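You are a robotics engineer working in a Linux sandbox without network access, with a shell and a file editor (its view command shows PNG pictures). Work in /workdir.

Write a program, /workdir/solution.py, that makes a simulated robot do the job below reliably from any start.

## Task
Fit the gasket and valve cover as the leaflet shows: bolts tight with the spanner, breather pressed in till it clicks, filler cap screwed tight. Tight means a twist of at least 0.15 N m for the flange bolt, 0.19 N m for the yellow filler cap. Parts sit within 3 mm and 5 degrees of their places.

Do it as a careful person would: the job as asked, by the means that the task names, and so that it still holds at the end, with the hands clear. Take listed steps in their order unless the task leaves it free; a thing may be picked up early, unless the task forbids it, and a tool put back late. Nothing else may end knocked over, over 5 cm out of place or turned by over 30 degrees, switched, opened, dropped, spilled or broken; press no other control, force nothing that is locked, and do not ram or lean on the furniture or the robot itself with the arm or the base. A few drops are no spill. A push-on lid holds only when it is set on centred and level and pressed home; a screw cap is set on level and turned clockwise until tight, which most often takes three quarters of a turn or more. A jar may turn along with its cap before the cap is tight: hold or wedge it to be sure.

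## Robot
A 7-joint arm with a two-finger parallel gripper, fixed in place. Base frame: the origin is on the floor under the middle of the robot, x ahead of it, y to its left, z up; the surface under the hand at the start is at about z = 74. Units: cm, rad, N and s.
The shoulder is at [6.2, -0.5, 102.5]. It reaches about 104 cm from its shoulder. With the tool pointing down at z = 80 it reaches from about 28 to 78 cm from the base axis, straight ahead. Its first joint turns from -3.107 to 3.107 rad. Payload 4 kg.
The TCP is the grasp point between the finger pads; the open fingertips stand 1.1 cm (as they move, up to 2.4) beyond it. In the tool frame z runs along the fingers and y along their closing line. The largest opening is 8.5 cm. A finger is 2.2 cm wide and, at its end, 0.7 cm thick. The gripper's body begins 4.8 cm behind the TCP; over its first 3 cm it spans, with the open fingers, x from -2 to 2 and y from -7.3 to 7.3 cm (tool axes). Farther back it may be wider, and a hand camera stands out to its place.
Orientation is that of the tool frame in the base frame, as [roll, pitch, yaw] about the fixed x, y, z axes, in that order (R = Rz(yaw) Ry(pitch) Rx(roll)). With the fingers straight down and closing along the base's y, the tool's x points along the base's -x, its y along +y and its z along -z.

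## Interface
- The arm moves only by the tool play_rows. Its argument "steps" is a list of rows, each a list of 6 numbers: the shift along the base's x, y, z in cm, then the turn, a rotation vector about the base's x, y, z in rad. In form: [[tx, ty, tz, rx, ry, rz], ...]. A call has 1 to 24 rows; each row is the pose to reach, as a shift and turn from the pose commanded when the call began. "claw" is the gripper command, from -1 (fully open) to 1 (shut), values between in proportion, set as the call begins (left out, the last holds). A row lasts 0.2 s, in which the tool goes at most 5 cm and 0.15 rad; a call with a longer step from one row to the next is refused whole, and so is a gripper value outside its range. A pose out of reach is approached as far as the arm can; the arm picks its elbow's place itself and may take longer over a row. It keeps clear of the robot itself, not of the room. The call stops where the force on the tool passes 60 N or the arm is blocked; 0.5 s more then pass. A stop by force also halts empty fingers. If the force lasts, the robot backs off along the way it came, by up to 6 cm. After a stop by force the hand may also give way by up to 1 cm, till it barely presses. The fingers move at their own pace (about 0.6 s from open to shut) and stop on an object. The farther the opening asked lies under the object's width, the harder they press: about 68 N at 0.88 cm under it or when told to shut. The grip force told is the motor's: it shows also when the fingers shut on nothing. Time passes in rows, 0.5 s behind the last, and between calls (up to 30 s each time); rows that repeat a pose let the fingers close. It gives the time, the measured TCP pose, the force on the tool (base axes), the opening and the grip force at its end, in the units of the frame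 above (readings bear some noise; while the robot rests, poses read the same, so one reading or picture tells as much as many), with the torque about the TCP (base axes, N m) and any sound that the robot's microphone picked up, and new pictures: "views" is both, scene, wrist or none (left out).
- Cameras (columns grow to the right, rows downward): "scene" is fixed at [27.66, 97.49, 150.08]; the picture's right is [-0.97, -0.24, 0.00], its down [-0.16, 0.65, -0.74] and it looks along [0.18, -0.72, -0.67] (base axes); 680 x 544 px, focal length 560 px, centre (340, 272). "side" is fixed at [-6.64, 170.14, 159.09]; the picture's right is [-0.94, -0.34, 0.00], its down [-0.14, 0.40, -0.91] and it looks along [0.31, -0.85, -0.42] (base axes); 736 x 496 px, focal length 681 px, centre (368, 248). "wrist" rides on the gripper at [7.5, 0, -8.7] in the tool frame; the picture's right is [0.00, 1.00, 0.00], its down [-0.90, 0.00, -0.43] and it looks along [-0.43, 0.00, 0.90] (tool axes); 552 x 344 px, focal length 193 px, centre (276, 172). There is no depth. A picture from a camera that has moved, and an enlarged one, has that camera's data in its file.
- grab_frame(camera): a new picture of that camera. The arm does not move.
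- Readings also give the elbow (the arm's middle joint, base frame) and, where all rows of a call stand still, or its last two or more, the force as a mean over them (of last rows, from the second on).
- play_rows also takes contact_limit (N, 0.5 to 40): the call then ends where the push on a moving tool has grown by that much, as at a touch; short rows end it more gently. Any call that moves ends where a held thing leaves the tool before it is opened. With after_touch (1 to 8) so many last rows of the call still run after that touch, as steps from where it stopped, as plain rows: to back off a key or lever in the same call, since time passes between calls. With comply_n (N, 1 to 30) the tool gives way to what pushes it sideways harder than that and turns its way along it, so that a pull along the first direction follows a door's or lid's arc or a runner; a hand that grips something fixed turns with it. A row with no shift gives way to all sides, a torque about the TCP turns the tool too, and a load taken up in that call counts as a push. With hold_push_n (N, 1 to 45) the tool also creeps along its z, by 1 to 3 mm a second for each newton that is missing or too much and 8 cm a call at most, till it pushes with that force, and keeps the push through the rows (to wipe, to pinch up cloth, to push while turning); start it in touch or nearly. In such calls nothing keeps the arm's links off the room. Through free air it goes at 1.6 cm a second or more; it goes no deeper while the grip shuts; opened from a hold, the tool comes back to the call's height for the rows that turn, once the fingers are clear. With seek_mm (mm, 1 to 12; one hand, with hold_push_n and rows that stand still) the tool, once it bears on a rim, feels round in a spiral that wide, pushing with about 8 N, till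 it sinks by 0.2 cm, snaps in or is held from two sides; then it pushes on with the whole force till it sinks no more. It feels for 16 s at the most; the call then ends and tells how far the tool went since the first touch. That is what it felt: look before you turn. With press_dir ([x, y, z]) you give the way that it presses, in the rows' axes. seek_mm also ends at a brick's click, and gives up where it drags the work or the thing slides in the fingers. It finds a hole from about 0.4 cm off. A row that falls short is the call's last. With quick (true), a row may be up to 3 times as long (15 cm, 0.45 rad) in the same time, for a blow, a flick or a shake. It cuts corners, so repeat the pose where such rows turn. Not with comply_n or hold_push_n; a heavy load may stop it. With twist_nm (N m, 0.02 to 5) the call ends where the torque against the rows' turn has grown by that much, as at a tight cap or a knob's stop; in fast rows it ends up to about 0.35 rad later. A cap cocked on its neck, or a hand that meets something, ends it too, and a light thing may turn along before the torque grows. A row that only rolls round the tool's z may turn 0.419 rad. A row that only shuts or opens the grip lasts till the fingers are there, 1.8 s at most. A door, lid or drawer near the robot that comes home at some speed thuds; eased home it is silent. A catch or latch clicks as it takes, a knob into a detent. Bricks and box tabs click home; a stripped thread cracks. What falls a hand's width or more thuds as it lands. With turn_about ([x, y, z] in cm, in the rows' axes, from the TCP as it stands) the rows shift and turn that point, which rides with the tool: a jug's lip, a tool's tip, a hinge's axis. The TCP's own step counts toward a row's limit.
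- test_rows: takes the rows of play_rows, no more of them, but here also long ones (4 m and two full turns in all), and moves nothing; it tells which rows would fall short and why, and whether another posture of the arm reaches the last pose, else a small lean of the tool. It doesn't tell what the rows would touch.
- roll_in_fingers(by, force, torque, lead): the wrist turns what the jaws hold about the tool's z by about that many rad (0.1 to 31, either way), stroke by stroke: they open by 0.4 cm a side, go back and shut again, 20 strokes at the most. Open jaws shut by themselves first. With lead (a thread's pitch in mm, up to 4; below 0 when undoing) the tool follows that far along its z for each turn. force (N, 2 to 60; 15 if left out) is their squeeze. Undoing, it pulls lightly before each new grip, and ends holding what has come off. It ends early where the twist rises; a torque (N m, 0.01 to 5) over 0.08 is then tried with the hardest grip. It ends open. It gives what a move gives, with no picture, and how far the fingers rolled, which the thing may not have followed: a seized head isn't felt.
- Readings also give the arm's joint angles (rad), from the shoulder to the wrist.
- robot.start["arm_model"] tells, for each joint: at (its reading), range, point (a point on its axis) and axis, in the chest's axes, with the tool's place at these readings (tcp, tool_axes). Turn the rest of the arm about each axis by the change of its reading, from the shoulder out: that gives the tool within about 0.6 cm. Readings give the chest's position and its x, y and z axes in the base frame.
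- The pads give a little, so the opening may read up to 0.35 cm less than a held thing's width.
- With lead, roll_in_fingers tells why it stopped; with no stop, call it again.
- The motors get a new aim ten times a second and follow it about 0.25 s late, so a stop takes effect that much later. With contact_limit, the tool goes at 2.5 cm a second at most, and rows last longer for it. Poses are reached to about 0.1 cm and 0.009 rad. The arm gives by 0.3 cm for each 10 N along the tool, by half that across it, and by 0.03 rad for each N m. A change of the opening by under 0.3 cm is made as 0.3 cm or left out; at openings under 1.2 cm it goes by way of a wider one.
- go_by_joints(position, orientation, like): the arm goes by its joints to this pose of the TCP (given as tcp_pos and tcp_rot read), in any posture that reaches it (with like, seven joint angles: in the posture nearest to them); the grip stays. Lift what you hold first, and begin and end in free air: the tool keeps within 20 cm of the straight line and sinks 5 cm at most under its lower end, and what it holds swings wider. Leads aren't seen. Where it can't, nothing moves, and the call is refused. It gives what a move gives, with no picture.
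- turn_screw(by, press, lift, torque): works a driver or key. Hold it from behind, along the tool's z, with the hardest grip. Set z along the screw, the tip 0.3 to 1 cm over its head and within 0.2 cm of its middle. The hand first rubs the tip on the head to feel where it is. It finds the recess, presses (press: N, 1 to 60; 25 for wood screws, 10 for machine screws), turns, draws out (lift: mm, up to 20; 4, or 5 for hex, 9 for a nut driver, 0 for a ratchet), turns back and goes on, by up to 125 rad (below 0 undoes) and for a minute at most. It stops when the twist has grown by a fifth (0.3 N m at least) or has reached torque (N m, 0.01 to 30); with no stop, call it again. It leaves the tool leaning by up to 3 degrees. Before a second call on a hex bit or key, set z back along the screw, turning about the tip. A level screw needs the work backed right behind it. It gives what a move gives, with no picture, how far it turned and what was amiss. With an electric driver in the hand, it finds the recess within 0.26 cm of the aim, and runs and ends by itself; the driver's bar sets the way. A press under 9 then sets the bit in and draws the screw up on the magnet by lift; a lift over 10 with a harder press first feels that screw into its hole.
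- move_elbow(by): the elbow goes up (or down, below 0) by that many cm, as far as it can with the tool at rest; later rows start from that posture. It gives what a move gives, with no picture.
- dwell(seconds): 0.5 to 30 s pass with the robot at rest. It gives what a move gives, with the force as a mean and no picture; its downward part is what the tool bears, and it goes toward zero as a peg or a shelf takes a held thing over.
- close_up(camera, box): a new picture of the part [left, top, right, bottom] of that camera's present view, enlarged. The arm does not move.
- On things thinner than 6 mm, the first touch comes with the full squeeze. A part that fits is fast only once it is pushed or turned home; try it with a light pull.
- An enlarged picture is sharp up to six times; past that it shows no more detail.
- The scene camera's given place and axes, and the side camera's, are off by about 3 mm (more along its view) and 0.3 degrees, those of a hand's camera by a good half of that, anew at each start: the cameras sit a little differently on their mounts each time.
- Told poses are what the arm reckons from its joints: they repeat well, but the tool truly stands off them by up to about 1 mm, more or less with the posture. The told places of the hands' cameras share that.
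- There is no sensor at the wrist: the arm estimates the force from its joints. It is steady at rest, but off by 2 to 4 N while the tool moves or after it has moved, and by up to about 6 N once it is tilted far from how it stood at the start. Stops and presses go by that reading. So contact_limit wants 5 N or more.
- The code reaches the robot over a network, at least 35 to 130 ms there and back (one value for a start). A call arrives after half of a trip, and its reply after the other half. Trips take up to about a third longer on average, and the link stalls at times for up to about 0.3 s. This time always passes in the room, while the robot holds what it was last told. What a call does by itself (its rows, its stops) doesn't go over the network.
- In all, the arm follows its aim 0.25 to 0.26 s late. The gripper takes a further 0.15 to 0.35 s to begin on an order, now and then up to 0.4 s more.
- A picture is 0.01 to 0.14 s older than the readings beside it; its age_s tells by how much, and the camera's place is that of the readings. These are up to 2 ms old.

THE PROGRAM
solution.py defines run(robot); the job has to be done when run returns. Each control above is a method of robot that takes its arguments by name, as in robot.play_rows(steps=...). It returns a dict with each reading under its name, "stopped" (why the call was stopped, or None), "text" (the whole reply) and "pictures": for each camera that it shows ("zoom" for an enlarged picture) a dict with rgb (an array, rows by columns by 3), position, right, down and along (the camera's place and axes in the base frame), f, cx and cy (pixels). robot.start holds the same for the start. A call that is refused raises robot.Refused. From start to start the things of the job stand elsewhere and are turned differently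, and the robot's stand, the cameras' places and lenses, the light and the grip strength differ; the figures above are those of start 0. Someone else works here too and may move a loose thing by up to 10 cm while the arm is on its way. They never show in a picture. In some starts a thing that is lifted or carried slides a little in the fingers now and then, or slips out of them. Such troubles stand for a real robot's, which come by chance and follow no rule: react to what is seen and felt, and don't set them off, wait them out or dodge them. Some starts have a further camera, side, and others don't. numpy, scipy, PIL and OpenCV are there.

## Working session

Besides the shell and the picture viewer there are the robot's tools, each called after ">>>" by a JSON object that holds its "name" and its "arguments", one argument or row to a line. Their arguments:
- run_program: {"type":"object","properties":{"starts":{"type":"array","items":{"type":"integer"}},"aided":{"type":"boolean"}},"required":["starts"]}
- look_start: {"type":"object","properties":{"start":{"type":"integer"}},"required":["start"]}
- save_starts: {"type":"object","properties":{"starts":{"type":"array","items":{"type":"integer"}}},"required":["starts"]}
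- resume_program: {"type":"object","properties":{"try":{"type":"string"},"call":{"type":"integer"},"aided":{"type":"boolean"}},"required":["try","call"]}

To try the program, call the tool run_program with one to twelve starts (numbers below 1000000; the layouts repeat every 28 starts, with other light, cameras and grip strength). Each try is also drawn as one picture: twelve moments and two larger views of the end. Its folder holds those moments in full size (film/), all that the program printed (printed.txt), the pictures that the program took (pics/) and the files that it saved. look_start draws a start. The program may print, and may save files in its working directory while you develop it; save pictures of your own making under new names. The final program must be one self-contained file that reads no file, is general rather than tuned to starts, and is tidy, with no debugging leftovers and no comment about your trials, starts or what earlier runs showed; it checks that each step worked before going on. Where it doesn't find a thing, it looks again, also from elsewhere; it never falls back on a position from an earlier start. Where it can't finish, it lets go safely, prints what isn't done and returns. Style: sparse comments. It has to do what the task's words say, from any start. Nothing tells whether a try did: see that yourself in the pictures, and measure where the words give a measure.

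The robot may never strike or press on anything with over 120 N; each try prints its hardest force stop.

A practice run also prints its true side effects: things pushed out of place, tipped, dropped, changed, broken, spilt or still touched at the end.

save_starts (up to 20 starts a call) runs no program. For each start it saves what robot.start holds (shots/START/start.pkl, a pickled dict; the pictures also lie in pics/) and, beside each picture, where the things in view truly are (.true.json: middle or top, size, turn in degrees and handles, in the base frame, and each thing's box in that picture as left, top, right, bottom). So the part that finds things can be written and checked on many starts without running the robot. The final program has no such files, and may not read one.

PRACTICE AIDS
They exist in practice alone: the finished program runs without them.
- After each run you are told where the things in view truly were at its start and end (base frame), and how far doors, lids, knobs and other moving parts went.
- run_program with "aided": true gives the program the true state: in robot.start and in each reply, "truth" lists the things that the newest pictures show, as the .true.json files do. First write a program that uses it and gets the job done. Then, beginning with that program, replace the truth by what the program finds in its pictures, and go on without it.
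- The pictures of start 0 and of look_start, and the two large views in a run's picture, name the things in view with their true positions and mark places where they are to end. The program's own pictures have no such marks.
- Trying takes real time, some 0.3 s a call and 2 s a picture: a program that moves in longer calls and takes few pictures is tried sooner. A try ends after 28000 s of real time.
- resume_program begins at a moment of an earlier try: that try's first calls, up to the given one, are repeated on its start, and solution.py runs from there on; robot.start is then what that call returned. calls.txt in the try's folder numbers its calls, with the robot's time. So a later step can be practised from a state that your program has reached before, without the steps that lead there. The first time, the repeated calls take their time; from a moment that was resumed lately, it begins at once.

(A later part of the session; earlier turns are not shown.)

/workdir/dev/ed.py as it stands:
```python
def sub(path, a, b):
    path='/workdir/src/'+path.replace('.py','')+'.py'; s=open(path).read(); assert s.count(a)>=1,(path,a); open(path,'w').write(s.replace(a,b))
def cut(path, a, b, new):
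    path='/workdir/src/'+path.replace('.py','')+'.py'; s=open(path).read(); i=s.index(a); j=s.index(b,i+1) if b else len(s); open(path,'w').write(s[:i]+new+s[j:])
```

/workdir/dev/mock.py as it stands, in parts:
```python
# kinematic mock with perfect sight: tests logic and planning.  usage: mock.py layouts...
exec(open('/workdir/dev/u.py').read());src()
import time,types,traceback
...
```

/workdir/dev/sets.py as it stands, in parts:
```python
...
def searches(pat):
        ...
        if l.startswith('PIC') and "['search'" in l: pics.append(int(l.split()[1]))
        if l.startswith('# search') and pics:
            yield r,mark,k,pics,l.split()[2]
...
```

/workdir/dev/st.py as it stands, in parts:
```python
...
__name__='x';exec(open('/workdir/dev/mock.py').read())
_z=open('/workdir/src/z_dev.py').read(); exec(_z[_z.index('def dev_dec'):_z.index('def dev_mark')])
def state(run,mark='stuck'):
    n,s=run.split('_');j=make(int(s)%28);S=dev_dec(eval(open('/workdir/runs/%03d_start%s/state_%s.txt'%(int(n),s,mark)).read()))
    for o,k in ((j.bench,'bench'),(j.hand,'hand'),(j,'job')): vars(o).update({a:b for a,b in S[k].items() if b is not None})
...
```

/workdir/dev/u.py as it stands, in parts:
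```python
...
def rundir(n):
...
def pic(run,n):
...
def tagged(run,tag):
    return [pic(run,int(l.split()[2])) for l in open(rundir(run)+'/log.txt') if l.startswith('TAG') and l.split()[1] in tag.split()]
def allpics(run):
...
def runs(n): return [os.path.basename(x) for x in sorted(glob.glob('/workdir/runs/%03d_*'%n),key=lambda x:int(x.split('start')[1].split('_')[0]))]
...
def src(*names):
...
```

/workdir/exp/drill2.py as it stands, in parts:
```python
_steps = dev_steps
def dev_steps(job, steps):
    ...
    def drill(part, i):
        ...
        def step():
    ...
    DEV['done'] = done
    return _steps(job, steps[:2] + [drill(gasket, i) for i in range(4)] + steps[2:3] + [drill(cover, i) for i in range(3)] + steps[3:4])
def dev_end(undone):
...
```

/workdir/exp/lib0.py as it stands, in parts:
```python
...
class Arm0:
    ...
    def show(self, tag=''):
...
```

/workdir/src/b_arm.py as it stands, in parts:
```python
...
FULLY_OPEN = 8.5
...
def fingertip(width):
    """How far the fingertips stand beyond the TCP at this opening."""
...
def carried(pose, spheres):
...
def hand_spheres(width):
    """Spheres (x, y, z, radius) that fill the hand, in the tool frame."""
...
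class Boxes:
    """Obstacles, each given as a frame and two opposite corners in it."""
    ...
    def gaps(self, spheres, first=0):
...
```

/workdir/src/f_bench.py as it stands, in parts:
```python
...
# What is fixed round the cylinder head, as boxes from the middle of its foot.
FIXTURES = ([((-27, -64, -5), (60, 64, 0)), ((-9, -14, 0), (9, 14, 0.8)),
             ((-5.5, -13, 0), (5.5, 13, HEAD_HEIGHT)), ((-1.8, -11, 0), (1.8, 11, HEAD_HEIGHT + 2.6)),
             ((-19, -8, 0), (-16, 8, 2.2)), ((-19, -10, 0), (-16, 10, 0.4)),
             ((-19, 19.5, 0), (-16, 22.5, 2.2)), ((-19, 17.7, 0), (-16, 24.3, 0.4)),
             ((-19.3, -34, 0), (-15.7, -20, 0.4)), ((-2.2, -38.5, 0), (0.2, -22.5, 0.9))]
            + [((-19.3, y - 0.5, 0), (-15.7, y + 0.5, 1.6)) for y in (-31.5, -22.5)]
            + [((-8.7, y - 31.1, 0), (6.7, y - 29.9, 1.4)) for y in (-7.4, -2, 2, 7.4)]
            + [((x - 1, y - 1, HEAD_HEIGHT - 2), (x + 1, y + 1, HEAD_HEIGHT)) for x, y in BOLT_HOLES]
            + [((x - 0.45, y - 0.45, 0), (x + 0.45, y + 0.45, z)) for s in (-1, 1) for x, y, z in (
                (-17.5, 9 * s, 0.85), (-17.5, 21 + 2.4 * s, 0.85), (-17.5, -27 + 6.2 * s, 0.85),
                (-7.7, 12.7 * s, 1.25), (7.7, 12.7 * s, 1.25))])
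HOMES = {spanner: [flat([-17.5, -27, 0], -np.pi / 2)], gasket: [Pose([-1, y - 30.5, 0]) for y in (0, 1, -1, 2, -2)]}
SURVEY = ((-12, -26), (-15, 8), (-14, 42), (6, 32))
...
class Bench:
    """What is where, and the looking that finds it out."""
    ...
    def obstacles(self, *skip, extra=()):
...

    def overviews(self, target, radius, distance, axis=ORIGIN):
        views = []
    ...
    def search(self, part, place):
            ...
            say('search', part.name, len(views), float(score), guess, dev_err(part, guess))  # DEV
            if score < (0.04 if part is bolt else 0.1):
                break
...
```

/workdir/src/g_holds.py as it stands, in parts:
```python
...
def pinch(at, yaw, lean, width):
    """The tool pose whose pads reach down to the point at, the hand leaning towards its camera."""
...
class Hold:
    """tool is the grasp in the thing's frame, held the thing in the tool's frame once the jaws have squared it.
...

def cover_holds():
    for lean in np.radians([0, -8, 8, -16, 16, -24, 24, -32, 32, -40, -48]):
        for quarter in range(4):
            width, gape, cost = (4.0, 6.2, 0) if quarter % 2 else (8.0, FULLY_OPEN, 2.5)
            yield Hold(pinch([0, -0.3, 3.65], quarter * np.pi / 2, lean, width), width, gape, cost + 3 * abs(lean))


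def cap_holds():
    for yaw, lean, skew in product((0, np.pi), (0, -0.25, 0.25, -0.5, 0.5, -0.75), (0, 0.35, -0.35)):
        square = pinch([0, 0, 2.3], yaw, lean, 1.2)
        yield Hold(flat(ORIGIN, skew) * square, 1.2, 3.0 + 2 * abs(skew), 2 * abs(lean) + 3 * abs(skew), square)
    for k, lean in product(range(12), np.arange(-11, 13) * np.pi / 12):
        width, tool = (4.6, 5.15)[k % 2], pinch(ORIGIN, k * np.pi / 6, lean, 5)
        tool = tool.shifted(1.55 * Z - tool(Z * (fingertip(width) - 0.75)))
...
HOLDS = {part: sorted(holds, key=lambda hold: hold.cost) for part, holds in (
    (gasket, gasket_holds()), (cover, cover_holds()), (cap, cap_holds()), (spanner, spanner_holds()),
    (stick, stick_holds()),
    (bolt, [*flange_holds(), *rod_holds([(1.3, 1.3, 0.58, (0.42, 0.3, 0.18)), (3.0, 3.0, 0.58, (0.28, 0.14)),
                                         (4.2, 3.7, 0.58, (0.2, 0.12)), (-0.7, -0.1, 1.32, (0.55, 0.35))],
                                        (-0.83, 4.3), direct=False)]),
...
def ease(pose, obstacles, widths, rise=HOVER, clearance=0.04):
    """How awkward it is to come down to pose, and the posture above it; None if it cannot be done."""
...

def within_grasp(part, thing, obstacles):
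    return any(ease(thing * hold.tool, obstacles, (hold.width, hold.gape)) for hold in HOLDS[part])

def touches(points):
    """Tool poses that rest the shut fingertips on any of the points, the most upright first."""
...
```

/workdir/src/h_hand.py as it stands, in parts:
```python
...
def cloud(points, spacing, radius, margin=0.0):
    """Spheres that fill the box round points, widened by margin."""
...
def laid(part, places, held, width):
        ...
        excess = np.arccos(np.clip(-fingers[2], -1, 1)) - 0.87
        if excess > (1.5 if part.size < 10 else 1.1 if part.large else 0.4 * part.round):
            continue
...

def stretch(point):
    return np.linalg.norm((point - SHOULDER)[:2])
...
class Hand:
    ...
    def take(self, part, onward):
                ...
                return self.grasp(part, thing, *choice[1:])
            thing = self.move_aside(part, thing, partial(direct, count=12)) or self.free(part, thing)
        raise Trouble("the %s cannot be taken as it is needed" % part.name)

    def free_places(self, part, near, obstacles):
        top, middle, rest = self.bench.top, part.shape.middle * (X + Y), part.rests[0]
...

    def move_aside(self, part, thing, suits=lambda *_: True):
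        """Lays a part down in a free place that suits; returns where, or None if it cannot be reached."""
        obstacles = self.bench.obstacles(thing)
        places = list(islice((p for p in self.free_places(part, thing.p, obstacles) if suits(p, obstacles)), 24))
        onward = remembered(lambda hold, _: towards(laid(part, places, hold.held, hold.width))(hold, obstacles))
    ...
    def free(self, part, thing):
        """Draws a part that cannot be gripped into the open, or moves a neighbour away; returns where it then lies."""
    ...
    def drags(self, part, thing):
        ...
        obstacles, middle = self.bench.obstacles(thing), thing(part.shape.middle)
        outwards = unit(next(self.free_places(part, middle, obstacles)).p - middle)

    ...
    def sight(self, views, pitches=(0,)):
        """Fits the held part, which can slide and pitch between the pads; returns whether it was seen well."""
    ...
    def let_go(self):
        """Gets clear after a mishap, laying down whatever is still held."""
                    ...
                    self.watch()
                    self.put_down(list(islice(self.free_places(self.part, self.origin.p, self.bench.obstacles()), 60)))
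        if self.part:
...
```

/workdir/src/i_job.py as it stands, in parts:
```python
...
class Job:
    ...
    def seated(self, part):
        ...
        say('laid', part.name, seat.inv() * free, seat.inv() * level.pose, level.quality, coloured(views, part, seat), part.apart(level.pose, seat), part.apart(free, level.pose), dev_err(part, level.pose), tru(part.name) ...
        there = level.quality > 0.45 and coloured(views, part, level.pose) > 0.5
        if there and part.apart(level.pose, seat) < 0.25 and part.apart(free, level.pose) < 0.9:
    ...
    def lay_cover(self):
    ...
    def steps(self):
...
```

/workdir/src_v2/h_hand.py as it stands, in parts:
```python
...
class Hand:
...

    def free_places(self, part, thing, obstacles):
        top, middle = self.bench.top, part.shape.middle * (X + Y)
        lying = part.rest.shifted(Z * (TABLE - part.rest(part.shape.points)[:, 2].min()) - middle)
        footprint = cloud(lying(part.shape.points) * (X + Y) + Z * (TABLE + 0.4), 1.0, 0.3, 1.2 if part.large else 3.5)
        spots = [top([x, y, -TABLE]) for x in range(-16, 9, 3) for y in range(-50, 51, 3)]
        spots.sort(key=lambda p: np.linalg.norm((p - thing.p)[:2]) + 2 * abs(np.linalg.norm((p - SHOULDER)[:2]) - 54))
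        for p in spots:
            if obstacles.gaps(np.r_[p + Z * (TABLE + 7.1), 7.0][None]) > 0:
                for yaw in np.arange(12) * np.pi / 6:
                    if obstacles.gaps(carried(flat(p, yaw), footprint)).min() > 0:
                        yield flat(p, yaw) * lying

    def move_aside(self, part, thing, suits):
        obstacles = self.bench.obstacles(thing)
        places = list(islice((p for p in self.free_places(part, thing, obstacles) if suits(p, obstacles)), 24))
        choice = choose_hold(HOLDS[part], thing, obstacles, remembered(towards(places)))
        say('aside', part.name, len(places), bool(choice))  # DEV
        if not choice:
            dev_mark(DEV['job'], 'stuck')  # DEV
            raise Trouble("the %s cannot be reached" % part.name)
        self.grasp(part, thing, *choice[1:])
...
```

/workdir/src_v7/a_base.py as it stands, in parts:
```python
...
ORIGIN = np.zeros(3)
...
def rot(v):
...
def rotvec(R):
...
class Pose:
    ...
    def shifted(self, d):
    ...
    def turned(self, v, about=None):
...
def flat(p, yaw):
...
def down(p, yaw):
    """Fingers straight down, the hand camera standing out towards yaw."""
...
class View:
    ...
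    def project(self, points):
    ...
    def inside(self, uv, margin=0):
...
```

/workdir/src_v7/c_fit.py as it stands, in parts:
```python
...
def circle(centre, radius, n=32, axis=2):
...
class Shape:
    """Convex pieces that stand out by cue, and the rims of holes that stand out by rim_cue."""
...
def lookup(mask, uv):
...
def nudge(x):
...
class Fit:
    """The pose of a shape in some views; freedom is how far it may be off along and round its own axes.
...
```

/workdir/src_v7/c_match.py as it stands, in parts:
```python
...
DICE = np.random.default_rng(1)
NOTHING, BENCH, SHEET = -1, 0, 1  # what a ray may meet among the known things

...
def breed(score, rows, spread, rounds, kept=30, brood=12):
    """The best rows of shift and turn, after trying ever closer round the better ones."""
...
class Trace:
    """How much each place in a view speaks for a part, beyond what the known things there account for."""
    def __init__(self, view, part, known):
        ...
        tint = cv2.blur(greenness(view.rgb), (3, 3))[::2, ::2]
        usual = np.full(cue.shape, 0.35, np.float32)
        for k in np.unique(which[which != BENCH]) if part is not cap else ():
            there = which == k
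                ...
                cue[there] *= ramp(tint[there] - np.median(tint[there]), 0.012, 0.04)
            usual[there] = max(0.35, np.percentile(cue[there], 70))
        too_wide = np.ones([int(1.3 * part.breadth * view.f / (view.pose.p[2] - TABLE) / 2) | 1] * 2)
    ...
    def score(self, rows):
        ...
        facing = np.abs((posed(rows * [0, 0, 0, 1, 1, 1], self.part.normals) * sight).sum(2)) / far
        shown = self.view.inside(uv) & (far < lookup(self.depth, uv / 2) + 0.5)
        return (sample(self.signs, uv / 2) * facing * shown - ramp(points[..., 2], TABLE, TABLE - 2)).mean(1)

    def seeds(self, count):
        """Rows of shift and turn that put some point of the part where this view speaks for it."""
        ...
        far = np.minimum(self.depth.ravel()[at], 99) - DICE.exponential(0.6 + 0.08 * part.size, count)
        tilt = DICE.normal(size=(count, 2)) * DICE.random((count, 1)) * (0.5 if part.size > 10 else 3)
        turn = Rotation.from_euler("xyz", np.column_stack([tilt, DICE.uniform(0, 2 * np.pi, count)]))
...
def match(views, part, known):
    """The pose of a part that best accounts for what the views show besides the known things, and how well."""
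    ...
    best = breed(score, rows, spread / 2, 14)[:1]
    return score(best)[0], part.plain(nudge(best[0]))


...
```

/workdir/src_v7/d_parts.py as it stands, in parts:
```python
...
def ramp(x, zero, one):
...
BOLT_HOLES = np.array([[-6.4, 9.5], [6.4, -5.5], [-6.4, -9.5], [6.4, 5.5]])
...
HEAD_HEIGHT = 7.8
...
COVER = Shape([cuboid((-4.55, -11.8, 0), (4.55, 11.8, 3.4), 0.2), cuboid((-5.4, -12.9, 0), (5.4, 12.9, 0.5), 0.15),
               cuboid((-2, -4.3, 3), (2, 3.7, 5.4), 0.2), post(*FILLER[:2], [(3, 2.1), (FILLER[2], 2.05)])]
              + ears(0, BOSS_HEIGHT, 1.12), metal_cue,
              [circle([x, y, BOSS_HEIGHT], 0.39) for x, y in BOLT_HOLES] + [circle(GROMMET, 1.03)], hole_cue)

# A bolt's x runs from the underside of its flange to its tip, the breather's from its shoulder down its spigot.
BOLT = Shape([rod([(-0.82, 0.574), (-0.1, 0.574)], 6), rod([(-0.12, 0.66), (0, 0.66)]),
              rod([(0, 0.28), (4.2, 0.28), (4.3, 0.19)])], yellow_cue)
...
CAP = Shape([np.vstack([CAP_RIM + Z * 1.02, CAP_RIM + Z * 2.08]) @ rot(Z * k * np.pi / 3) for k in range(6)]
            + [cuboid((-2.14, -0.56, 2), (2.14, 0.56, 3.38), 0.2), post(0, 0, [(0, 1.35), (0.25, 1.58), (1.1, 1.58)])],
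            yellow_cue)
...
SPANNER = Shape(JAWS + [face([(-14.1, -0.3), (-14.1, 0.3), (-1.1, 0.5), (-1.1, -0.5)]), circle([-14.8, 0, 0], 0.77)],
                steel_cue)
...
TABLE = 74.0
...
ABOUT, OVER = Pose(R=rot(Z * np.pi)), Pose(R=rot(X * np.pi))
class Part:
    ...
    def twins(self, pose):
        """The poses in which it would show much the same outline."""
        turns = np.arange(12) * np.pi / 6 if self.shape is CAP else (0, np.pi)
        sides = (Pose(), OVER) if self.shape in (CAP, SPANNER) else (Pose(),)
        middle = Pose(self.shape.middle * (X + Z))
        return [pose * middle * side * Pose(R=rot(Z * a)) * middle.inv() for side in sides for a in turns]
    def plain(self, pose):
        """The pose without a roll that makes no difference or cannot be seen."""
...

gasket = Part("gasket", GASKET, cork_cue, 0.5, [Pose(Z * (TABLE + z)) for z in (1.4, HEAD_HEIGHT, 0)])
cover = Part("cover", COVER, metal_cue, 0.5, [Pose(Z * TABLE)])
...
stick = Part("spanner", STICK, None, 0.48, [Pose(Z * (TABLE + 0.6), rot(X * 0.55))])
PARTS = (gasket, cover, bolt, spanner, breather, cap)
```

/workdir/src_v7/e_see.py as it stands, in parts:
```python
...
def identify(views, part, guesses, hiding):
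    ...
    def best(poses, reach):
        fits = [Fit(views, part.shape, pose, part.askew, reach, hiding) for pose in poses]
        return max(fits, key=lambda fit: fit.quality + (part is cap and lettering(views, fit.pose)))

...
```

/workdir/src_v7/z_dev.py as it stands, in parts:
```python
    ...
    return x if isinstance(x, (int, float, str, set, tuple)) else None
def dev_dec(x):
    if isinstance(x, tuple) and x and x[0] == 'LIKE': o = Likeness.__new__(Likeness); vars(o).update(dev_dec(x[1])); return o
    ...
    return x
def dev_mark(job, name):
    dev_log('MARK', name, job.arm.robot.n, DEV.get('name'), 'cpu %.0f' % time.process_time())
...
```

View /workdir/dev/v.png

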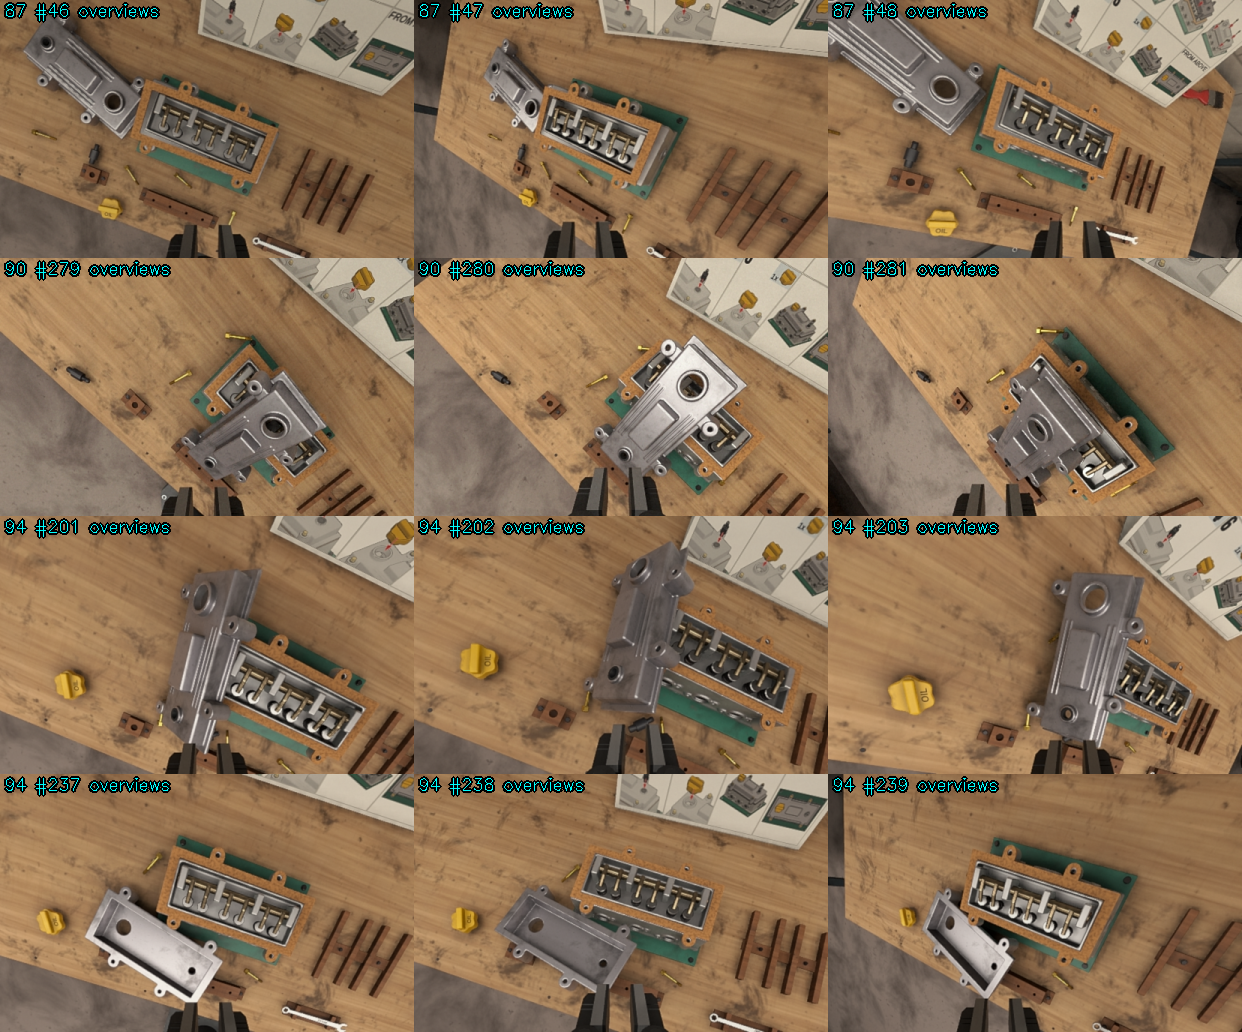

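```bash
cd /workdir && cat > dev/big.py <<'E'
exec(open('/workdir/dev/u.py').read());src()
import time
_z=open('/workdir/src/z_dev.py').read(); exec(_z[_z.index('def dev_dec'):_z.index('def dev_mark')])
def say(*a): pass
def dev_err(*a): return ''
def events(n,part,near=9):
    for r in runs(n):
        pics=[];seen=set();mark=None;lastc=None;cnt=0
        for l in open(rundir(r)+'/log.txt'):
            if l.startswith('MARK') and l.split()[1]!='stuck': mark=l.split()[1]
            if l.startswith('PIC') and 'overviews' in l: pics.append(int(l.split()[1]))
            if l.startswith('# search '+part.name) and pics[-1] not in seen:
                seen.add(pics[-1]);k=int(l.split()[2+len(part.name.split())]);V=[pic(r,p) for p in pics[-k:]]
                T=[t for v in V for t in v.truth or [] if part.name in t['name']]
                if not T: continue
                c=np.array(T[-1]['centre'])
                if not all(v.inside(v.project(c),40) for v in V): continue
                cnt=cnt+1 if lastc is not None and np.linalg.norm(c-lastc)<.3 else 0;lastc=c
                if cnt>1: continue
                S=dev_dec(eval(open(rundir(r)+'/state_%s.txt'%mark).read()));b=Bench(None);vars(b).update({a:x for a,x in S['bench'].items() if x is not None})
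                if b.fitted[part]: continue
                b.loose[part]=[]
                yield r[4:].replace('start','')+':%d'%pics[-1],V,T[-1],b
def err(part,pose,t):
    c=pose(part.shape.middle);tilt=np.degrees(np.arccos(np.clip(pose.R[2,2],-1,1)))
    tt=min(t['tilt'],180-t['tilt']) if part is gasket else t['tilt']
    return np.linalg.norm(c-t['centre']),tilt-tt
E
cat > dev/t2.py <<'E'
exec(open('/workdir/dev/big.py').read())
part=dict(g=gasket,c=cover)[sys.argv[1]];out=[]
for name,V,t,b in events(int(sys.argv[2]),part):
    t0=time.time();s,g=match(V,part,b.obstacles());t1=time.time()
    f=identify(V,part,[g],[])
    out.append('%s t%d s%.2f e%.1f/%d > q%.2f c%.2f e%.1f/%d'%(name,t['tilt'],s,*err(part,g,t),f.quality,coloured(V,part,f.pose),*err(part,f.pose,t)))
for i in range(0,len(out),3): print(' | '.join(o.ljust(52) for o in out[i:i+3]))
print(t1-t0,time.time()-t1)
E
python3 - <<'E'
exec(open('dev/ed.py').read())
cut('f_bench.py','FIXTURES = (','HOMES','''FIXTURES = ([((-27, -64, -5), (60, 64, 0)),
             ((-5.5, -13, 0), (5.5, 13, HEAD_HEIGHT)), ((-1.8, -11, 0), (1.8, 11, HEAD_HEIGHT + 2.6))]
            + [((x - 1, y - 1, HEAD_HEIGHT - 2), (x + 1, y + 1, HEAD_HEIGHT)) for x, y in BOLT_HOLES]
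            + [((-9, -14, 0), (9, 14, 0.8)), ((-19, -8, 0), (-16, 8, 2.2)), ((-19, -10, 0), (-16, 10, 0.4)),
               ((-19, 19.5, 0), (-16, 22.5, 2.2)), ((-19, 17.7, 0), (-16, 24.3, 0.4)),
               ((-19.3, -34, 0), (-15.7, -20, 0.4)), ((-2.2, -38.5, 0), (0.2, -22.5, 0.9))]
            + [((-19.3, y - 0.5, 0), (-15.7, y + 0.5, 1.6)) for y in (-31.5, -22.5)]
            + [((-8.7, y - 31.1, 0), (6.7, y - 29.9, 1.4)) for y in (-7.4, -2, 2, 7.4)]
            + [((x - 0.45, y - 0.45, 0), (x + 0.45, y + 0.45, z)) for s in (-1, 1) for x, y, z in (
                (-17.5, 9 * s, 0.85), (-17.5, 21 + 2.4 * s, 0.85), (-17.5, -27 + 6.2 * s, 0.85),
                (-7.7, 12.7 * s, 1.25), (7.7, 12.7 * s, 1.25))])
''')
sub('c_match.py','NOTHING, BENCH, SHEET = -1, 0, 1  # what a ray may meet among the known things','NOTHING, BENCH, SHEET, PLATE = -1, 0, 1, 8  # places among the known things; the cylinder head comes before its plate')
sub('c_match.py','for k in np.unique(which[which != BENCH]) if part is not cap else ():','''alike = (which != BENCH) & (which < {cap: NOTHING, gasket: SHEET + 1, cover: PLATE}.get(part, np.inf))
        for k in np.unique(which[alike]):''')
sub('c_match.py','(0.5 if part.size > 10 else 3)','(0.5 if part is spanner else 1 if part is gasket else 3)')
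sub('d_parts.py','if self.shape in (CAP, SPANNER) else','if self.shape in (CAP, SPANNER, COVER) else')
E
(python3 dev/t2.py g 35 2>&1 | cut -c1-200 > /tmp/g.txt &  python3 dev/t2.py c 35 2>&1 | cut -c1-200; wait; cat /tmp/g.txt)
```

```text
85:268 t4 s0.34 e0.2/0 > q0.84 c0.92 e0.1/0          | 85:279 t175 s0.31 e1.7/-167 > q0.58 c0.88 e0.2/0     | 85:288 t175 s0.36 e2.4/-162 > q0.30 c0.86 e3.4/-160 
88:170 t44 s0.22 e2.5/-23 > q0.16 c0.88 e2.3/-22     | 88:179 t44 s0.24 e3.9/-36 > q0.13 c0.83 e3.7/-37     | 88:188 t42 s0.28 e1.4/-5 > q0.74 c0.93 e0.2/0       
88:197 t31 s0.17 e0.6/2 > q0.63 c0.95 e0.3/1         | 90:246 t0 s0.35 e0.1/0 > q0.82 c0.94 e0.2/0          | 90:263 t2 s0.36 e0.2/0 > q0.80 c0.95 e0.2/0         
90:272 t44 s0.24 e1.0/-12 > q0.67 c0.79 e0.2/1       | 90:281 t38 s0.14 e5.6/-34 > q0.17 c0.82 e5.5/-32     | 90:287 t38 s0.15 e5.0/-27 > q0.15 c0.90 e5.3/125    
94:203 t53 s0.22 e0.7/1 > q0.71 c0.83 e0.1/0         | 94:212 t44 s0.24 e1.2/-9 > q0.64 c0.84 e0.2/1        | 94:221 t46 s0.24 e1.1/-5 > q0.65 c0.88 e0.1/1       
94:230 t46 s0.24 e1.0/-7 > q0.68 c0.88 e0.1/1        | 94:239 t168 s0.33 e1.3/-154 > q0.35 c0.89 e1.0/1     | 94:257 t168 s0.35 e0.9/-160 > q0.56 c0.90 e0.1/0    
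4.483748435974121 1.7443125247955322
/workdir/src/e_see.py:83: RuntimeWarning: Mean of empty slice.
  return np.concatenate([lookup(part.cue(view.rgb), uv)[view.inside(uv)] for view, uv in zip(views, places)]).mean()
numpy/_core/_methods.py:144: RuntimeWarning: invalid value encountered in divide
  ret = ret.dtype.type(ret / rcount)
84:36 t25 s0.34 e0.4/0 > q0.98 c0.90 e0.1/0          | 84:59 t7 s0.28 e0.3/0 > q0.96 c0.78 e0.2/0           | 85:42 t11 s0.31 e0.3/0 > q0.96 c0.86 e0.1/0         
85:45 t11 s0.29 e0.3/0 > q0.92 c0.81 e0.1/0          | 85:74 t6 s0.30 e0.3/-1 > q0.98 c0.86 e0.1/0          | 85:77 t6 s0.28 e0.2/0 > q0.94 c0.82 e0.1/0          
86:30 t17 s0.38 e0.2/-1 > q0.97 c0.93 e0.1/0         | 86:43 t0 s0.41 e0.3/0 > q0.98 c0.94 e0.2/0           | 86:54 t7 s0.40 e0.3/0 > q0.96 c0.95 e0.2/0          
86:65 t10 s0.33 e0.2/0 > q0.97 c0.87 e0.1/0          | 86:74 t7 s0.32 e0.2/0 > q0.97 c0.86 e0.2/0           | 86:98 t167 s0.00 e92.9/15 > q0.20 cnan e93.0/15     
86:107 t167 s0.00 e95.9/26 > q0.25 c0.99 e95.9/24    | 86:119 t167 s0.00 e101.7/67 > q0.50 c0.19 e101.4/67  | 86:134 t167 s0.00 e93.2/0 > q0.10 cnan e93.1/0      
87:48 t5 s0.27 e0.2/1 > q0.96 c0.80 e0.1/0           | 87:51 t5 s0.22 e0.3/0 > q0.96 c0.77 e0.1/0           | 88:40 t21 s0.35 e0.2/0 > q0.96 c0.92 e0.2/0         
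88:51 t53 s0.21 e0.2/0 > q0.91 c0.90 e0.2/0          | 88:54 t53 s0.19 e0.1/0 > q0.91 c0.90 e0.1/0          | 88:73 t175 s0.39 e0.4/-1 > q0.93 c0.92 e0.2/0       
88:88 t149 s0.33 e0.2/1 > q0.98 c0.89 e0.1/0         | 88:119 t130 s0.31 e0.3/0 > q0.97 c0.92 e0.2/0        | 88:128 t141 s0.35 e0.3/1 > q0.98 c0.89 e0.2/0       
88:137 t153 s0.32 e0.4/0 > q0.96 c0.86 e0.2/0        | 89:28 t17 s0.35 e0.2/0 > q0.99 c0.88 e0.1/0          | 90:221 t0 s0.36 e0.1/0 > q0.98 c0.93 e0.1/0         
91:28 t0 s0.42 e0.2/0 > q0.99 c0.96 e0.2/0           | 91:39 t17 s0.39 e0.1/-1 > q0.96 c0.94 e0.1/0         | 91:48 t8 s0.33 e0.3/1 > q0.96 c0.87 e0.2/0          
92:46 t4 s0.28 e0.2/0 > q0.95 c0.80 e0.1/0           | 92:77 t35 s0.33 e0.2/1 > q0.98 c0.90 e0.1/0          | 92:86 t35 s0.32 e0.2/1 > q0.98 c0.90 e0.1/0         
93:30 t23 s0.38 e0.1/0 > q0.97 c0.95 e0.1/0          | 93:41 t57 s0.18 e0.2/0 > q0.84 c0.87 e0.2/0          | 94:28 t8 s0.31 e0.1/1 > q0.96 c0.86 e0.1/0          
94:49 t23 s0.37 e0.1/0 > q0.97 c0.93 e0.1/0          | 94:58 t23 s0.37 e0.1/0 > q0.98 c0.94 e0.2/0          | 95:32 t22 s0.34 e0.3/0 > q0.95 c0.87 e0.1/0         
95:83 t56 s0.22 e0.3/0 > q0.92 c0.81 e0.0/0          | 95:89 t56 s0.23 e0.1/0 > q0.92 c0.85 e0.1/0         
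5.336789846420288 0.5977635383605957
```

```bash
cd /workdir && python3 - <<'E'
exec(open('dev/ed.py').read())
sub('c_match.py','''        shown = self.view.inside(uv) & (far < lookup(self.depth, uv / 2) + 0.5)
''','''        shown = self.view.inside(uv) & (far < lookup(self.depth, uv / 2) + 0.5)
        if self.part is cover:
            facing *= np.minimum((self.view.pose.p[2] - TABLE - 3) / np.abs(sight[..., 2]), 1.7) ** 2
''')
E
sed -i 's/if not all(v.inside(v.project(c),40) for v in V): continue/if c[2]<70 or not all(v.inside(v.project(c),40) for v in V): continue/' dev/big.py
python3 dev/t2.py c 35 2>&1 | cut -c1-200
```

```text
85:268 t4 s0.35 e0.9/-3 > q0.84 c0.92 e0.1/0         | 85:279 t175 s0.34 e3.7/-169 > q0.59 c0.84 e4.9/-169  | 85:288 t175 s0.40 e3.9/-164 > q0.34 c0.87 e3.8/-161 
88:170 t44 s0.25 e0.3/1 > q0.61 c0.82 e0.2/1         | 88:179 t44 s0.27 e0.5/0 > q0.61 c0.85 e0.2/1         | 88:188 t42 s0.32 e0.3/2 > q0.74 c0.93 e0.2/0        
88:197 t31 s0.20 e0.2/2 > q0.63 c0.95 e0.3/1         | 90:246 t0 s0.33 e0.4/3 > q0.81 c0.94 e0.2/0          | 90:263 t2 s0.34 e0.3/2 > q0.80 c0.95 e0.2/0         
90:272 t44 s0.28 e0.5/0 > q0.67 c0.79 e0.2/1         | 90:281 t38 s0.15 e5.1/-36 > q0.17 c0.81 e4.9/-34     | 90:287 t38 s0.20 e0.8/-7 > q0.70 c0.93 e0.2/0       
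94:203 t53 s0.27 e0.1/-1 > q0.71 c0.83 e0.1/0        | 94:212 t44 s0.29 e0.3/1 > q0.64 c0.84 e0.2/1         | 94:221 t46 s0.28 e0.3/0 > q0.65 c0.88 e0.1/1        
94:230 t46 s0.29 e1.0/1 > q0.68 c0.88 e0.1/1         | 94:239 t168 s0.37 e4.4/-156 > q0.37 c0.88 e3.3/0     | 94:257 t168 s0.40 e3.2/-159 > q0.36 c0.91 e2.1/5    
4.543717384338379 1.6216492652893066
```

```bash
cd /workdir && cat > dev/t3.py <<'E'
exec(open('/workdir/dev/big.py').read())
part=cover;ims=[]
for name,V,t,b in events(35,part):
    if name not in ('85:279','94:239','90:281','85:288'): continue
    tr=[Trace(v,part,b.obstacles()) for v in V]
    score=lambda rows: np.mean([x.score(rows) for x in tr],0)
    spread=np.repeat([0.3 + 0.04 * part.size, 0.1 + 1.5 / part.size], 3)
    s,g=match(V,part,b.obstacles());o=[]
    for tw in part.twins(g):
        r=breed(score,np.r_[tw.p,rotvec(tw.R)][None],spread,14)[:1];p=nudge(r[0]);f=Fit(V,COVER,p,part.askew,1.5)
        o.append('s%.3f e%.1f/%d q%.2f e%.1f'%(score(r)[0],*err(part,p,t),f.quality,err(part,f.pose,t)[0]))
    print(name,o,[np.round(v.pose.p) for v in V])
    ims+=[cv2.resize(v.rgb,None,fx=.5,fy=.5) for v in V]+[np.dstack([np.clip(x.signs*190+128,0,255).astype(np.uint8)]*3) for x in tr]
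show(ims,6)
E
python3 dev/t3.py 2>&1 | cut -c1-300
```

```text
85:279 ['s0.345 e6.2/-118 q0.36 e6.1', 's0.332 e5.2/-119 q0.21 e5.3', 's0.327 e7.4/-69 q0.41 e6.9', 's0.316 e4.8/-57 q0.22 e5.7'] [array([ 58.,  35., 117.]), array([ 39.,  32., 112.]), array([ 47.,  52., 112.])]
85:288 ['s0.403 e3.9/-163 q0.34 e3.8', 's0.376 e4.4/-168 q0.23 e4.1', 's0.389 e1.9/-1 q0.59 e0.2', 's0.363 e2.6/-15 q0.18 e2.1'] [array([ 62.,  40., 117.]), array([ 47.,  29., 113.]), array([ 74.,  24., 112.])]
90:281 ['s0.176 e0.5/1 q0.70 e0.2', 's0.143 e1.3/1 q0.21 e0.9', 's0.151 e3.1/111 q0.28 e3.2', 's0.133 e2.0/100 q0.15 e1.9'] [array([ 47.,  42., 125.]), array([ 34.,  29., 121.]), array([ 61.,  28., 120.])]
94:239 ['s0.369 e3.4/-153 q0.31 e3.4', 's0.358 e4.8/-148 q0.20 e4.4', 's0.365 e0.7/4 q0.53 e0.2', 's0.337 e3.0/-16 q0.11 e3.0'] [array([ 65.,  19., 125.]), array([ 48.,  14., 121.]), array([ 71.,   0., 120.])]
```

View /workdir/dev/v.png

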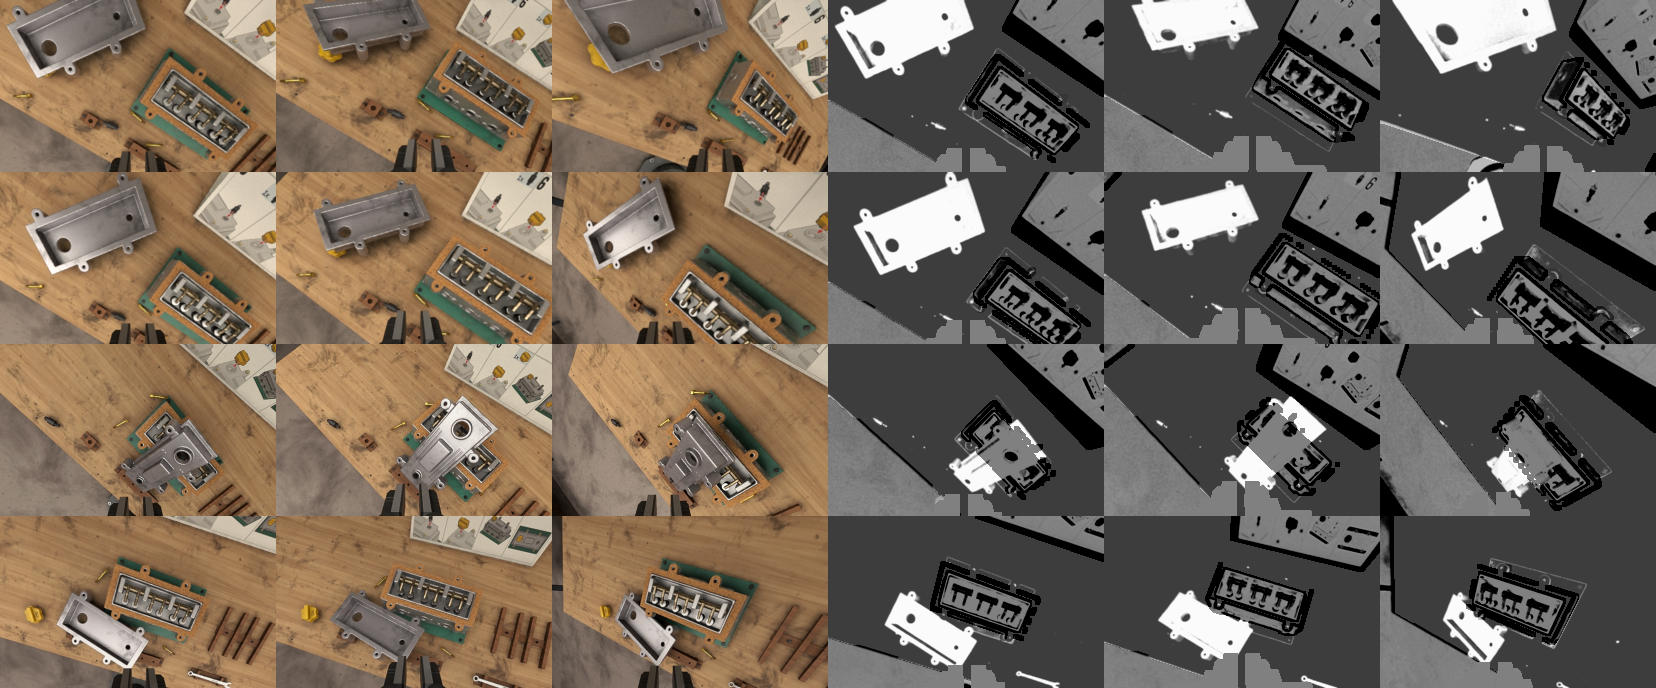

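```bash
cd /workdir && python3 - <<'E'
exec(open('dev/ed.py').read())
sub('c_match.py','''    return score(best)[0], part.plain(nudge(best[0]))
''','''    pose = nudge(best[0])
    if part is cover:
        twins = [breed(score, np.r_[twin.p, rotvec(twin.R)][None], spread, 14)[0] for twin in part.twins(pose)]
        pose = identify(views, part, [nudge(row) for row in twins], []).pose
    return score(best)[0], part.plain(pose)
''')
sub('c_match.py','usual = np.full(cue.shape, 0.35, np.float32)','least = 0.5 if part is cover else 0.35\n        usual = np.full(cue.shape, least, np.float32)')
sub('c_match.py','usual[there] = max(0.35, np','usual[there] = max(least, np')
sub('c_match.py','(0.5 if part is spanner else 1 if part is gasket else 3)','(0.5 if part is spanner else 1 if part.large else 3)')
sub('e_see.py','''    return np.concatenate([lookup(part.cue(view.rgb), uv)[view.inside(uv)] for view, uv in zip(views, places)]).mean()
''','''    shown = np.concatenate([lookup(part.cue(view.rgb), uv)[view.inside(uv)] for view, uv in zip(views, places)])
    return shown.sum() / max(len(shown), 20)
''')
sub('e_see.py','''        return max(fits, key=lambda fit: fit.quality + (part is cap''','''        for fit in fits if part is gasket else ():  # the bare cylinder head has the same outline
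            fit.quality *= ramp(coloured(views, part, part.plain(fit.pose)), 0, 0.8)
        return max(fits, key=lambda fit: fit.quality + (part is cap''')
sub('d_parts.py','cork_cue, 0.5,','cork_cue, 0.55,')
sub('f_bench.py','(0.04 if part is bolt else 0.1)','(0.04 if part in (bolt, cover) else 0.1)')
sub('i_job.py','there = level.quality > 0.45 and coloured(views, part, level.pose) > 0.5','there = level.quality * coloured(views, part, level.pose) > 0.43')
cut('g_holds.py','def cover_holds():','def cap_holds','''def cover_holds():
    for lean, quarter in product(np.radians([0, -8, 8, -16, 16, -24, 24, -32, 32, -40, -48]), range(4)):
        width, gape, cost = (4.0, 6.2, 0) if quarter % 2 else (8.0, FULLY_OPEN, 2.5)
        yield Hold(pinch([0, -0.3, 3.65], quarter * np.pi / 2, lean, width), width, gape, cost + 3 * abs(lean))
    body = Boxes(cover.boxes(Pose()))
    for (x, y), yaw, lean in product(BOLT_HOLES, (0, np.pi), np.arange(24) * np.pi / 12):
        tool = down(ORIGIN, yaw).turned(Y * lean)
        tool = tool.shifted([x, y, 2.0] - tool(Z * (fingertip(2.25) - 1.1)))
        if body.gaps(carried(tool, hand_spheres(4.2))).min() > 0.15:
            yield Hold(tool, 2.25, 4.2, 3 + 0.6 * abs(y), direct=False)


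''')
cut('h_hand.py','    def free_places(','    def move_aside','''    def free_places(self, part, thing, obstacles):
        """Places to lay a part that now lies as thing, nearest first. An upturned cover is righted by way of its edge."""
        top, middle = self.bench.top, part.shape.middle
        rests = [Pose(R=rot(Y * s * np.pi / 2)) for s in (-1, 1)] if upturned(part, thing) else part.rests[:1]
        rests = [rest.shifted(-rest(middle) * (X + Y)) for rest in rests]
        if part in HOMES:
            for home in HOMES[part]:
                yield from part.twins(top * home * rests[0].shifted(-TABLE * Z))
            return
        rests = [rest.shifted(Z * (TABLE - rest(part.shape.points)[:, 2].min())) for rest in rests]
        footprint = cloud(rests[0](part.shape.points) * (X + Y) + Z * (TABLE + 0.4), 1.0, 0.3, 1.2 if part.large else 3.5)
        spots = [top([x, y, -TABLE]) for x in range(-16, 9, 3) for y in range(-50, 51, 3)]
        spots.sort(key=lambda p: np.linalg.norm((p - thing.p)[:2]) + 2 * abs(stretch(p) - 54))
        for p in spots:
            if obstacles.gaps(np.r_[p + Z * (TABLE + 7.1), 7.0][None]) > 0:
                for yaw in np.arange(12) * np.pi / 6:
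                    if obstacles.gaps(carried(flat(p, yaw), footprint)).min() > 0:
                        yield from (flat(p, yaw) * rest for rest in rests)

''')
sub('h_hand.py','def stretch(point):','''def upturned(part, thing):
    return part is cover and thing.R[2, 2] < -0.4


def stretch(point):''')
sub('h_hand.py','self.free_places(part, thing.p, obstacles) if suits(p, obstacles)), 24))','self.free_places(part, thing, obstacles) if suits(p, obstacles)), 24))')
sub('h_hand.py','self.free_places(part, middle, obstacles)','self.free_places(part, thing, obstacles)')
sub('h_hand.py','self.free_places(self.part, self.origin.p,','self.free_places(self.part, self.origin,')
sub('h_hand.py','''            thing = self.move_aside(part, thing, partial(direct, count=12)) or self.free(part, thing)
''','''            suits = partial(within_grasp, part) if upturned(part, thing) else partial(direct, count=12)
            thing = self.move_aside(part, thing, suits) or self.free(part, thing)
''')
sub('h_hand.py','1.1 if part.large else 0.4 * part.round','1.1 if part is gasket else 0.4 * part.round')
s=open('exp/drill2.py').read()
s=s.replace("    return _steps(job, steps[:2] + [drill(gasket, i) for i in range(4)] + steps[2:3] + [drill(cover, i) for i in range(3)] + steps[3:4])","""    def lay(part, name, step):
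        def f():
            if hand.part: hand.let_go()
            if not job.bench.fitted[part]: step()
        return name, f
    return _steps(job, steps[:2] + [drill(gasket, i) for i in range(NG)] + [lay(gasket, *steps[2])] + [drill(cover, i) for i in range(NC)] + [lay(cover, *steps[3])])
NG, NC = 3, 4""")
open('exp/drill2.py','w').write(s)
E
cat > dev/t1.py <<'E'
exec(open('/workdir/dev/st.py').read())
import time
print=_print
print(len(HOLDS[cover]),len(HOLDS[gasket]))
for run,mark,c,yaw,tilt in (('35_85','8',[61.8,51.9,77.1],57,0.08),('35_94','9',[54.3,26.8,77.7],-12,0.2)):
  for dy in (0,180):
    OUT=[];j=state(run,mark);b,h=j.bench,j.hand
    b.loose[cover]=[flat(c,np.radians(yaw+dy))*OVER*Pose(-COVER.middle)]
    h.blocked=[];h.part=None;b.lost={}
    t=time.time()
    try: j.lay_cover()
    except Trouble as e: print('T',e)
    print([o for o in OUT if o[:4] in('asid','gras','rake','draw')],time.time()-t)
E
(python3 dev/t2.py c 35 2>&1 | cut -c1-200 > /tmp/g.txt & python3 dev/t1.py -v 2>&1 | cut -c1-400; wait; cat /tmp/g.txt)
```

```text
148 720
['aside cover 24 True [-0.18 31.88  5.8 ]', 'grasp cover 139 8.7 4.2', 'aside cover 24 True [-14.65  28.66   7.37]', 'grasp cover 106 8.7 4.2', 'grasp cover 6 0.84 6.2'] 8.220577001571655
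['aside cover 24 True [-0.18 31.88  5.8 ]', 'grasp cover 79 6.3 4.2', 'aside cover 24 False [-14.65  28.66   7.37]', 'rake cover [ 2.5  -4.33  0.  ] [ 0.  0. -1.]', 'aside cover 24 True [-12.15  24.33   7.37]', 'grasp cover 47 6.3 4.2', 'grasp cover 7 0.84 6.2'] 20.79136848449707
['aside cover 24 True [-12.64  11.78   6.4 ]', 'grasp cover 127 8.7 4.2', 'grasp cover 31 3.34 8.5'] 4.530529737472534
['aside cover 24 True [-12.64  11.78   6.4 ]', 'grasp cover 78 6.3 4.2', 'aside cover 24 True [-17.35 -46.34   7.37]', 'grasp cover 30 3.34 8.5', 'grasp cover 0 0.0 6.2'] 6.689600944519043
85:268 t4 s0.25 e0.1/0 > q0.84 c0.92 e0.1/0          | 85:279 t175 s0.25 e4.9/-169 > q0.59 c0.85 e4.9/-169  | 85:288 t175 s0.29 e0.2/0 > q0.59 c0.92 e0.2/0       
88:170 t44 s0.18 e0.2/1 > q0.61 c0.82 e0.2/1         | 88:179 t44 s0.19 e0.2/1 > q0.61 c0.85 e0.2/1         | 88:188 t42 s0.24 e0.2/0 > q0.74 c0.93 e0.2/0        
88:197 t31 s0.15 e0.3/1 > q0.63 c0.95 e0.3/1         | 90:246 t0 s0.24 e0.2/0 > q0.82 c0.94 e0.2/0          | 90:263 t2 s0.25 e0.2/0 > q0.80 c0.95 e0.2/0         
90:272 t44 s0.20 e0.2/1 > q0.68 c0.79 e0.2/1         | 90:281 t38 s0.10 e6.3/-24 > q0.13 c0.80 e6.3/-24     | 90:287 t38 s0.14 e0.2/0 > q0.70 c0.93 e0.2/0        
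94:203 t53 s0.19 e0.1/0 > q0.71 c0.83 e0.1/0         | 94:212 t44 s0.21 e0.2/1 > q0.64 c0.84 e0.2/1         | 94:221 t46 s0.21 e0.1/1 > q0.65 c0.88 e0.1/1        
94:230 t46 s0.21 e0.1/1 > q0.68 c0.88 e0.1/1         | 94:239 t168 s0.26 e0.2/0 > q0.53 c0.90 e0.2/0        | 94:257 t168 s0.29 e0.1/0 > q0.56 c0.90 e0.1/0       
9.327026128768921 1.7257328033447266
```

```bash
cd /workdir && python3 - <<'E'
exec(open('dev/ed.py').read())
sub('d_parts.py','middle = Pose(self.shape.middle * (X + Z))','middle = Pose(0.25 * Z if self.shape is COVER else self.shape.middle * (X + Z))')
cut('g_holds.py','def within_grasp','def touches','''def within_grasp(holds, thing, obstacles):
    return any(ease(thing * hold.tool, obstacles, (hold.width, hold.gape)) for hold in holds)


''')
sub('h_hand.py','within_grasp(part, ','within_grasp(HOLDS[part], ')
sub('h_hand.py','''            suits = partial(within_grasp, part) if upturned(part, thing) else partial(direct, count=12)
''','''            suits = partial(direct, count=12)
            if upturned(part, thing):
                suits = partial(within_grasp, [h for h in HOLDS[part] if not h.direct and h.tool.R[2, 2] < -0.65])
''')
E
(python3 dev/t2.py c 35 2>&1 | cut -c1-200 > /tmp/g.txt & python3 dev/t1.py -v 2>&1 | cut -c1-400; wait; cat /tmp/g.txt); ./build.sh exp/drill2.py
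```

```text
148 720
['aside cover 24 True [-0.18 31.88  5.8 ]', 'grasp cover 139 8.7 4.2', 'aside cover 24 True [-14.65  28.66   7.37]', 'grasp cover 106 8.7 4.2', 'grasp cover 6 0.84 6.2'] 9.216307401657104
['aside cover 24 True [-0.18 31.88  5.8 ]', 'grasp cover 78 6.3 4.2', 'aside cover 24 True [-17.35  33.34   7.37]', 'grasp cover 34 3.76 8.5', 'grasp cover 11 1.26 6.2'] 7.239657402038574
['aside cover 24 True [-12.64  11.78   6.4 ]', 'grasp cover 127 8.7 4.2', 'grasp cover 31 3.34 8.5'] 3.7304413318634033
['aside cover 24 True [-12.64  11.78   6.4 ]', 'grasp cover 78 6.3 4.2', 'aside cover 24 True [-17.35 -46.34   7.37]', 'grasp cover 30 3.34 8.5', 'grasp cover 0 0.0 6.2'] 6.836582183837891
85:268 t4 s0.25 e0.1/0 > q0.84 c0.92 e0.1/0          | 85:279 t175 s0.25 e4.9/-169 > q0.59 c0.85 e4.9/-169  | 85:288 t175 s0.29 e0.2/0 > q0.59 c0.92 e0.2/0       
88:170 t44 s0.18 e0.2/1 > q0.61 c0.82 e0.2/1         | 88:179 t44 s0.19 e0.2/1 > q0.61 c0.85 e0.2/1         | 88:188 t42 s0.24 e0.2/0 > q0.74 c0.93 e0.2/0        
88:197 t31 s0.15 e0.3/1 > q0.63 c0.95 e0.3/1         | 90:246 t0 s0.24 e0.2/0 > q0.82 c0.94 e0.2/0          | 90:263 t2 s0.25 e0.2/0 > q0.80 c0.95 e0.2/0         
90:272 t44 s0.20 e0.2/1 > q0.68 c0.79 e0.2/1         | 90:281 t38 s0.10 e2.9/-20 > q0.15 c0.86 e6.9/124     | 90:287 t38 s0.14 e0.2/0 > q0.70 c0.93 e0.2/0        
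94:203 t53 s0.19 e0.1/0 > q0.71 c0.83 e0.1/0         | 94:212 t44 s0.21 e0.2/1 > q0.64 c0.84 e0.2/1         | 94:221 t46 s0.21 e0.1/1 > q0.65 c0.88 e0.1/1        
94:230 t46 s0.21 e0.1/1 > q0.68 c0.88 e0.1/1         | 94:239 t168 s0.26 e0.2/0 > q0.53 c0.90 e0.2/0        | 94:257 t168 s0.29 e0.1/0 > q0.56 c0.90 e0.1/0       
9.012155771255493 1.629690408706665
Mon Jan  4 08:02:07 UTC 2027
```

```bash
cd /workdir && python3 - <<'E'
exec(open('dev/ed.py').read())
sub('d_parts.py','''
# A bolt's x runs''','''COVER_BELOW = Shape(COVER.pieces, metal_cue, [circle([x, y, 0], 0.39) for x, y in BOLT_HOLES], hole_cue)

# A bolt's x runs''')
sub('h_hand.py','''def upturned(part, thing):
    return part is cover and thing.R[2, 2] < -0.4


''','')
sub('d_parts.py','''PARTS = (gasket, cover, bolt, spanner, breather, cap)
''','''PARTS = (gasket, cover, bolt, spanner, breather, cap)


def upturned(part, pose):
    return part is cover and pose.R[2, 2] < -0.4
''')
sub('e_see.py','fits = [Fit(views, part.shape, pose, part.askew, reach, hiding) for pose in poses]','''fits = [Fit(views, COVER_BELOW if upturned(part, pose) else part.shape, pose, part.askew, reach, hiding)
                for pose in poses]''')
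E
sed -i 's/^for name,V,t,b in events(int(sys.argv\[2\]),part):/for name,V,t,b in events(int(sys.argv[2]),part):\n    if sys.argv[3:] and name not in sys.argv[3:]: continue/' dev/t2.py; python3 dev/t2.py c 35 85:279 85:288 94:239 94:257 2>&1 | cut -c1-200; ./build.sh exp/drill2.py
```

```text
85:279 t175 s0.25 e0.2/0 > q0.76 c0.88 e0.2/0        | 85:288 t175 s0.29 e0.2/0 > q0.78 c0.92 e0.2/0        | 94:239 t168 s0.26 e0.2/0 > q0.79 c0.90 e0.2/0       
94:257 t168 s0.29 e0.1/0 > q0.76 c0.90 e0.1/0       
9.578439474105835 1.5625429153442383
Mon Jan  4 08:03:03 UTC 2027
```

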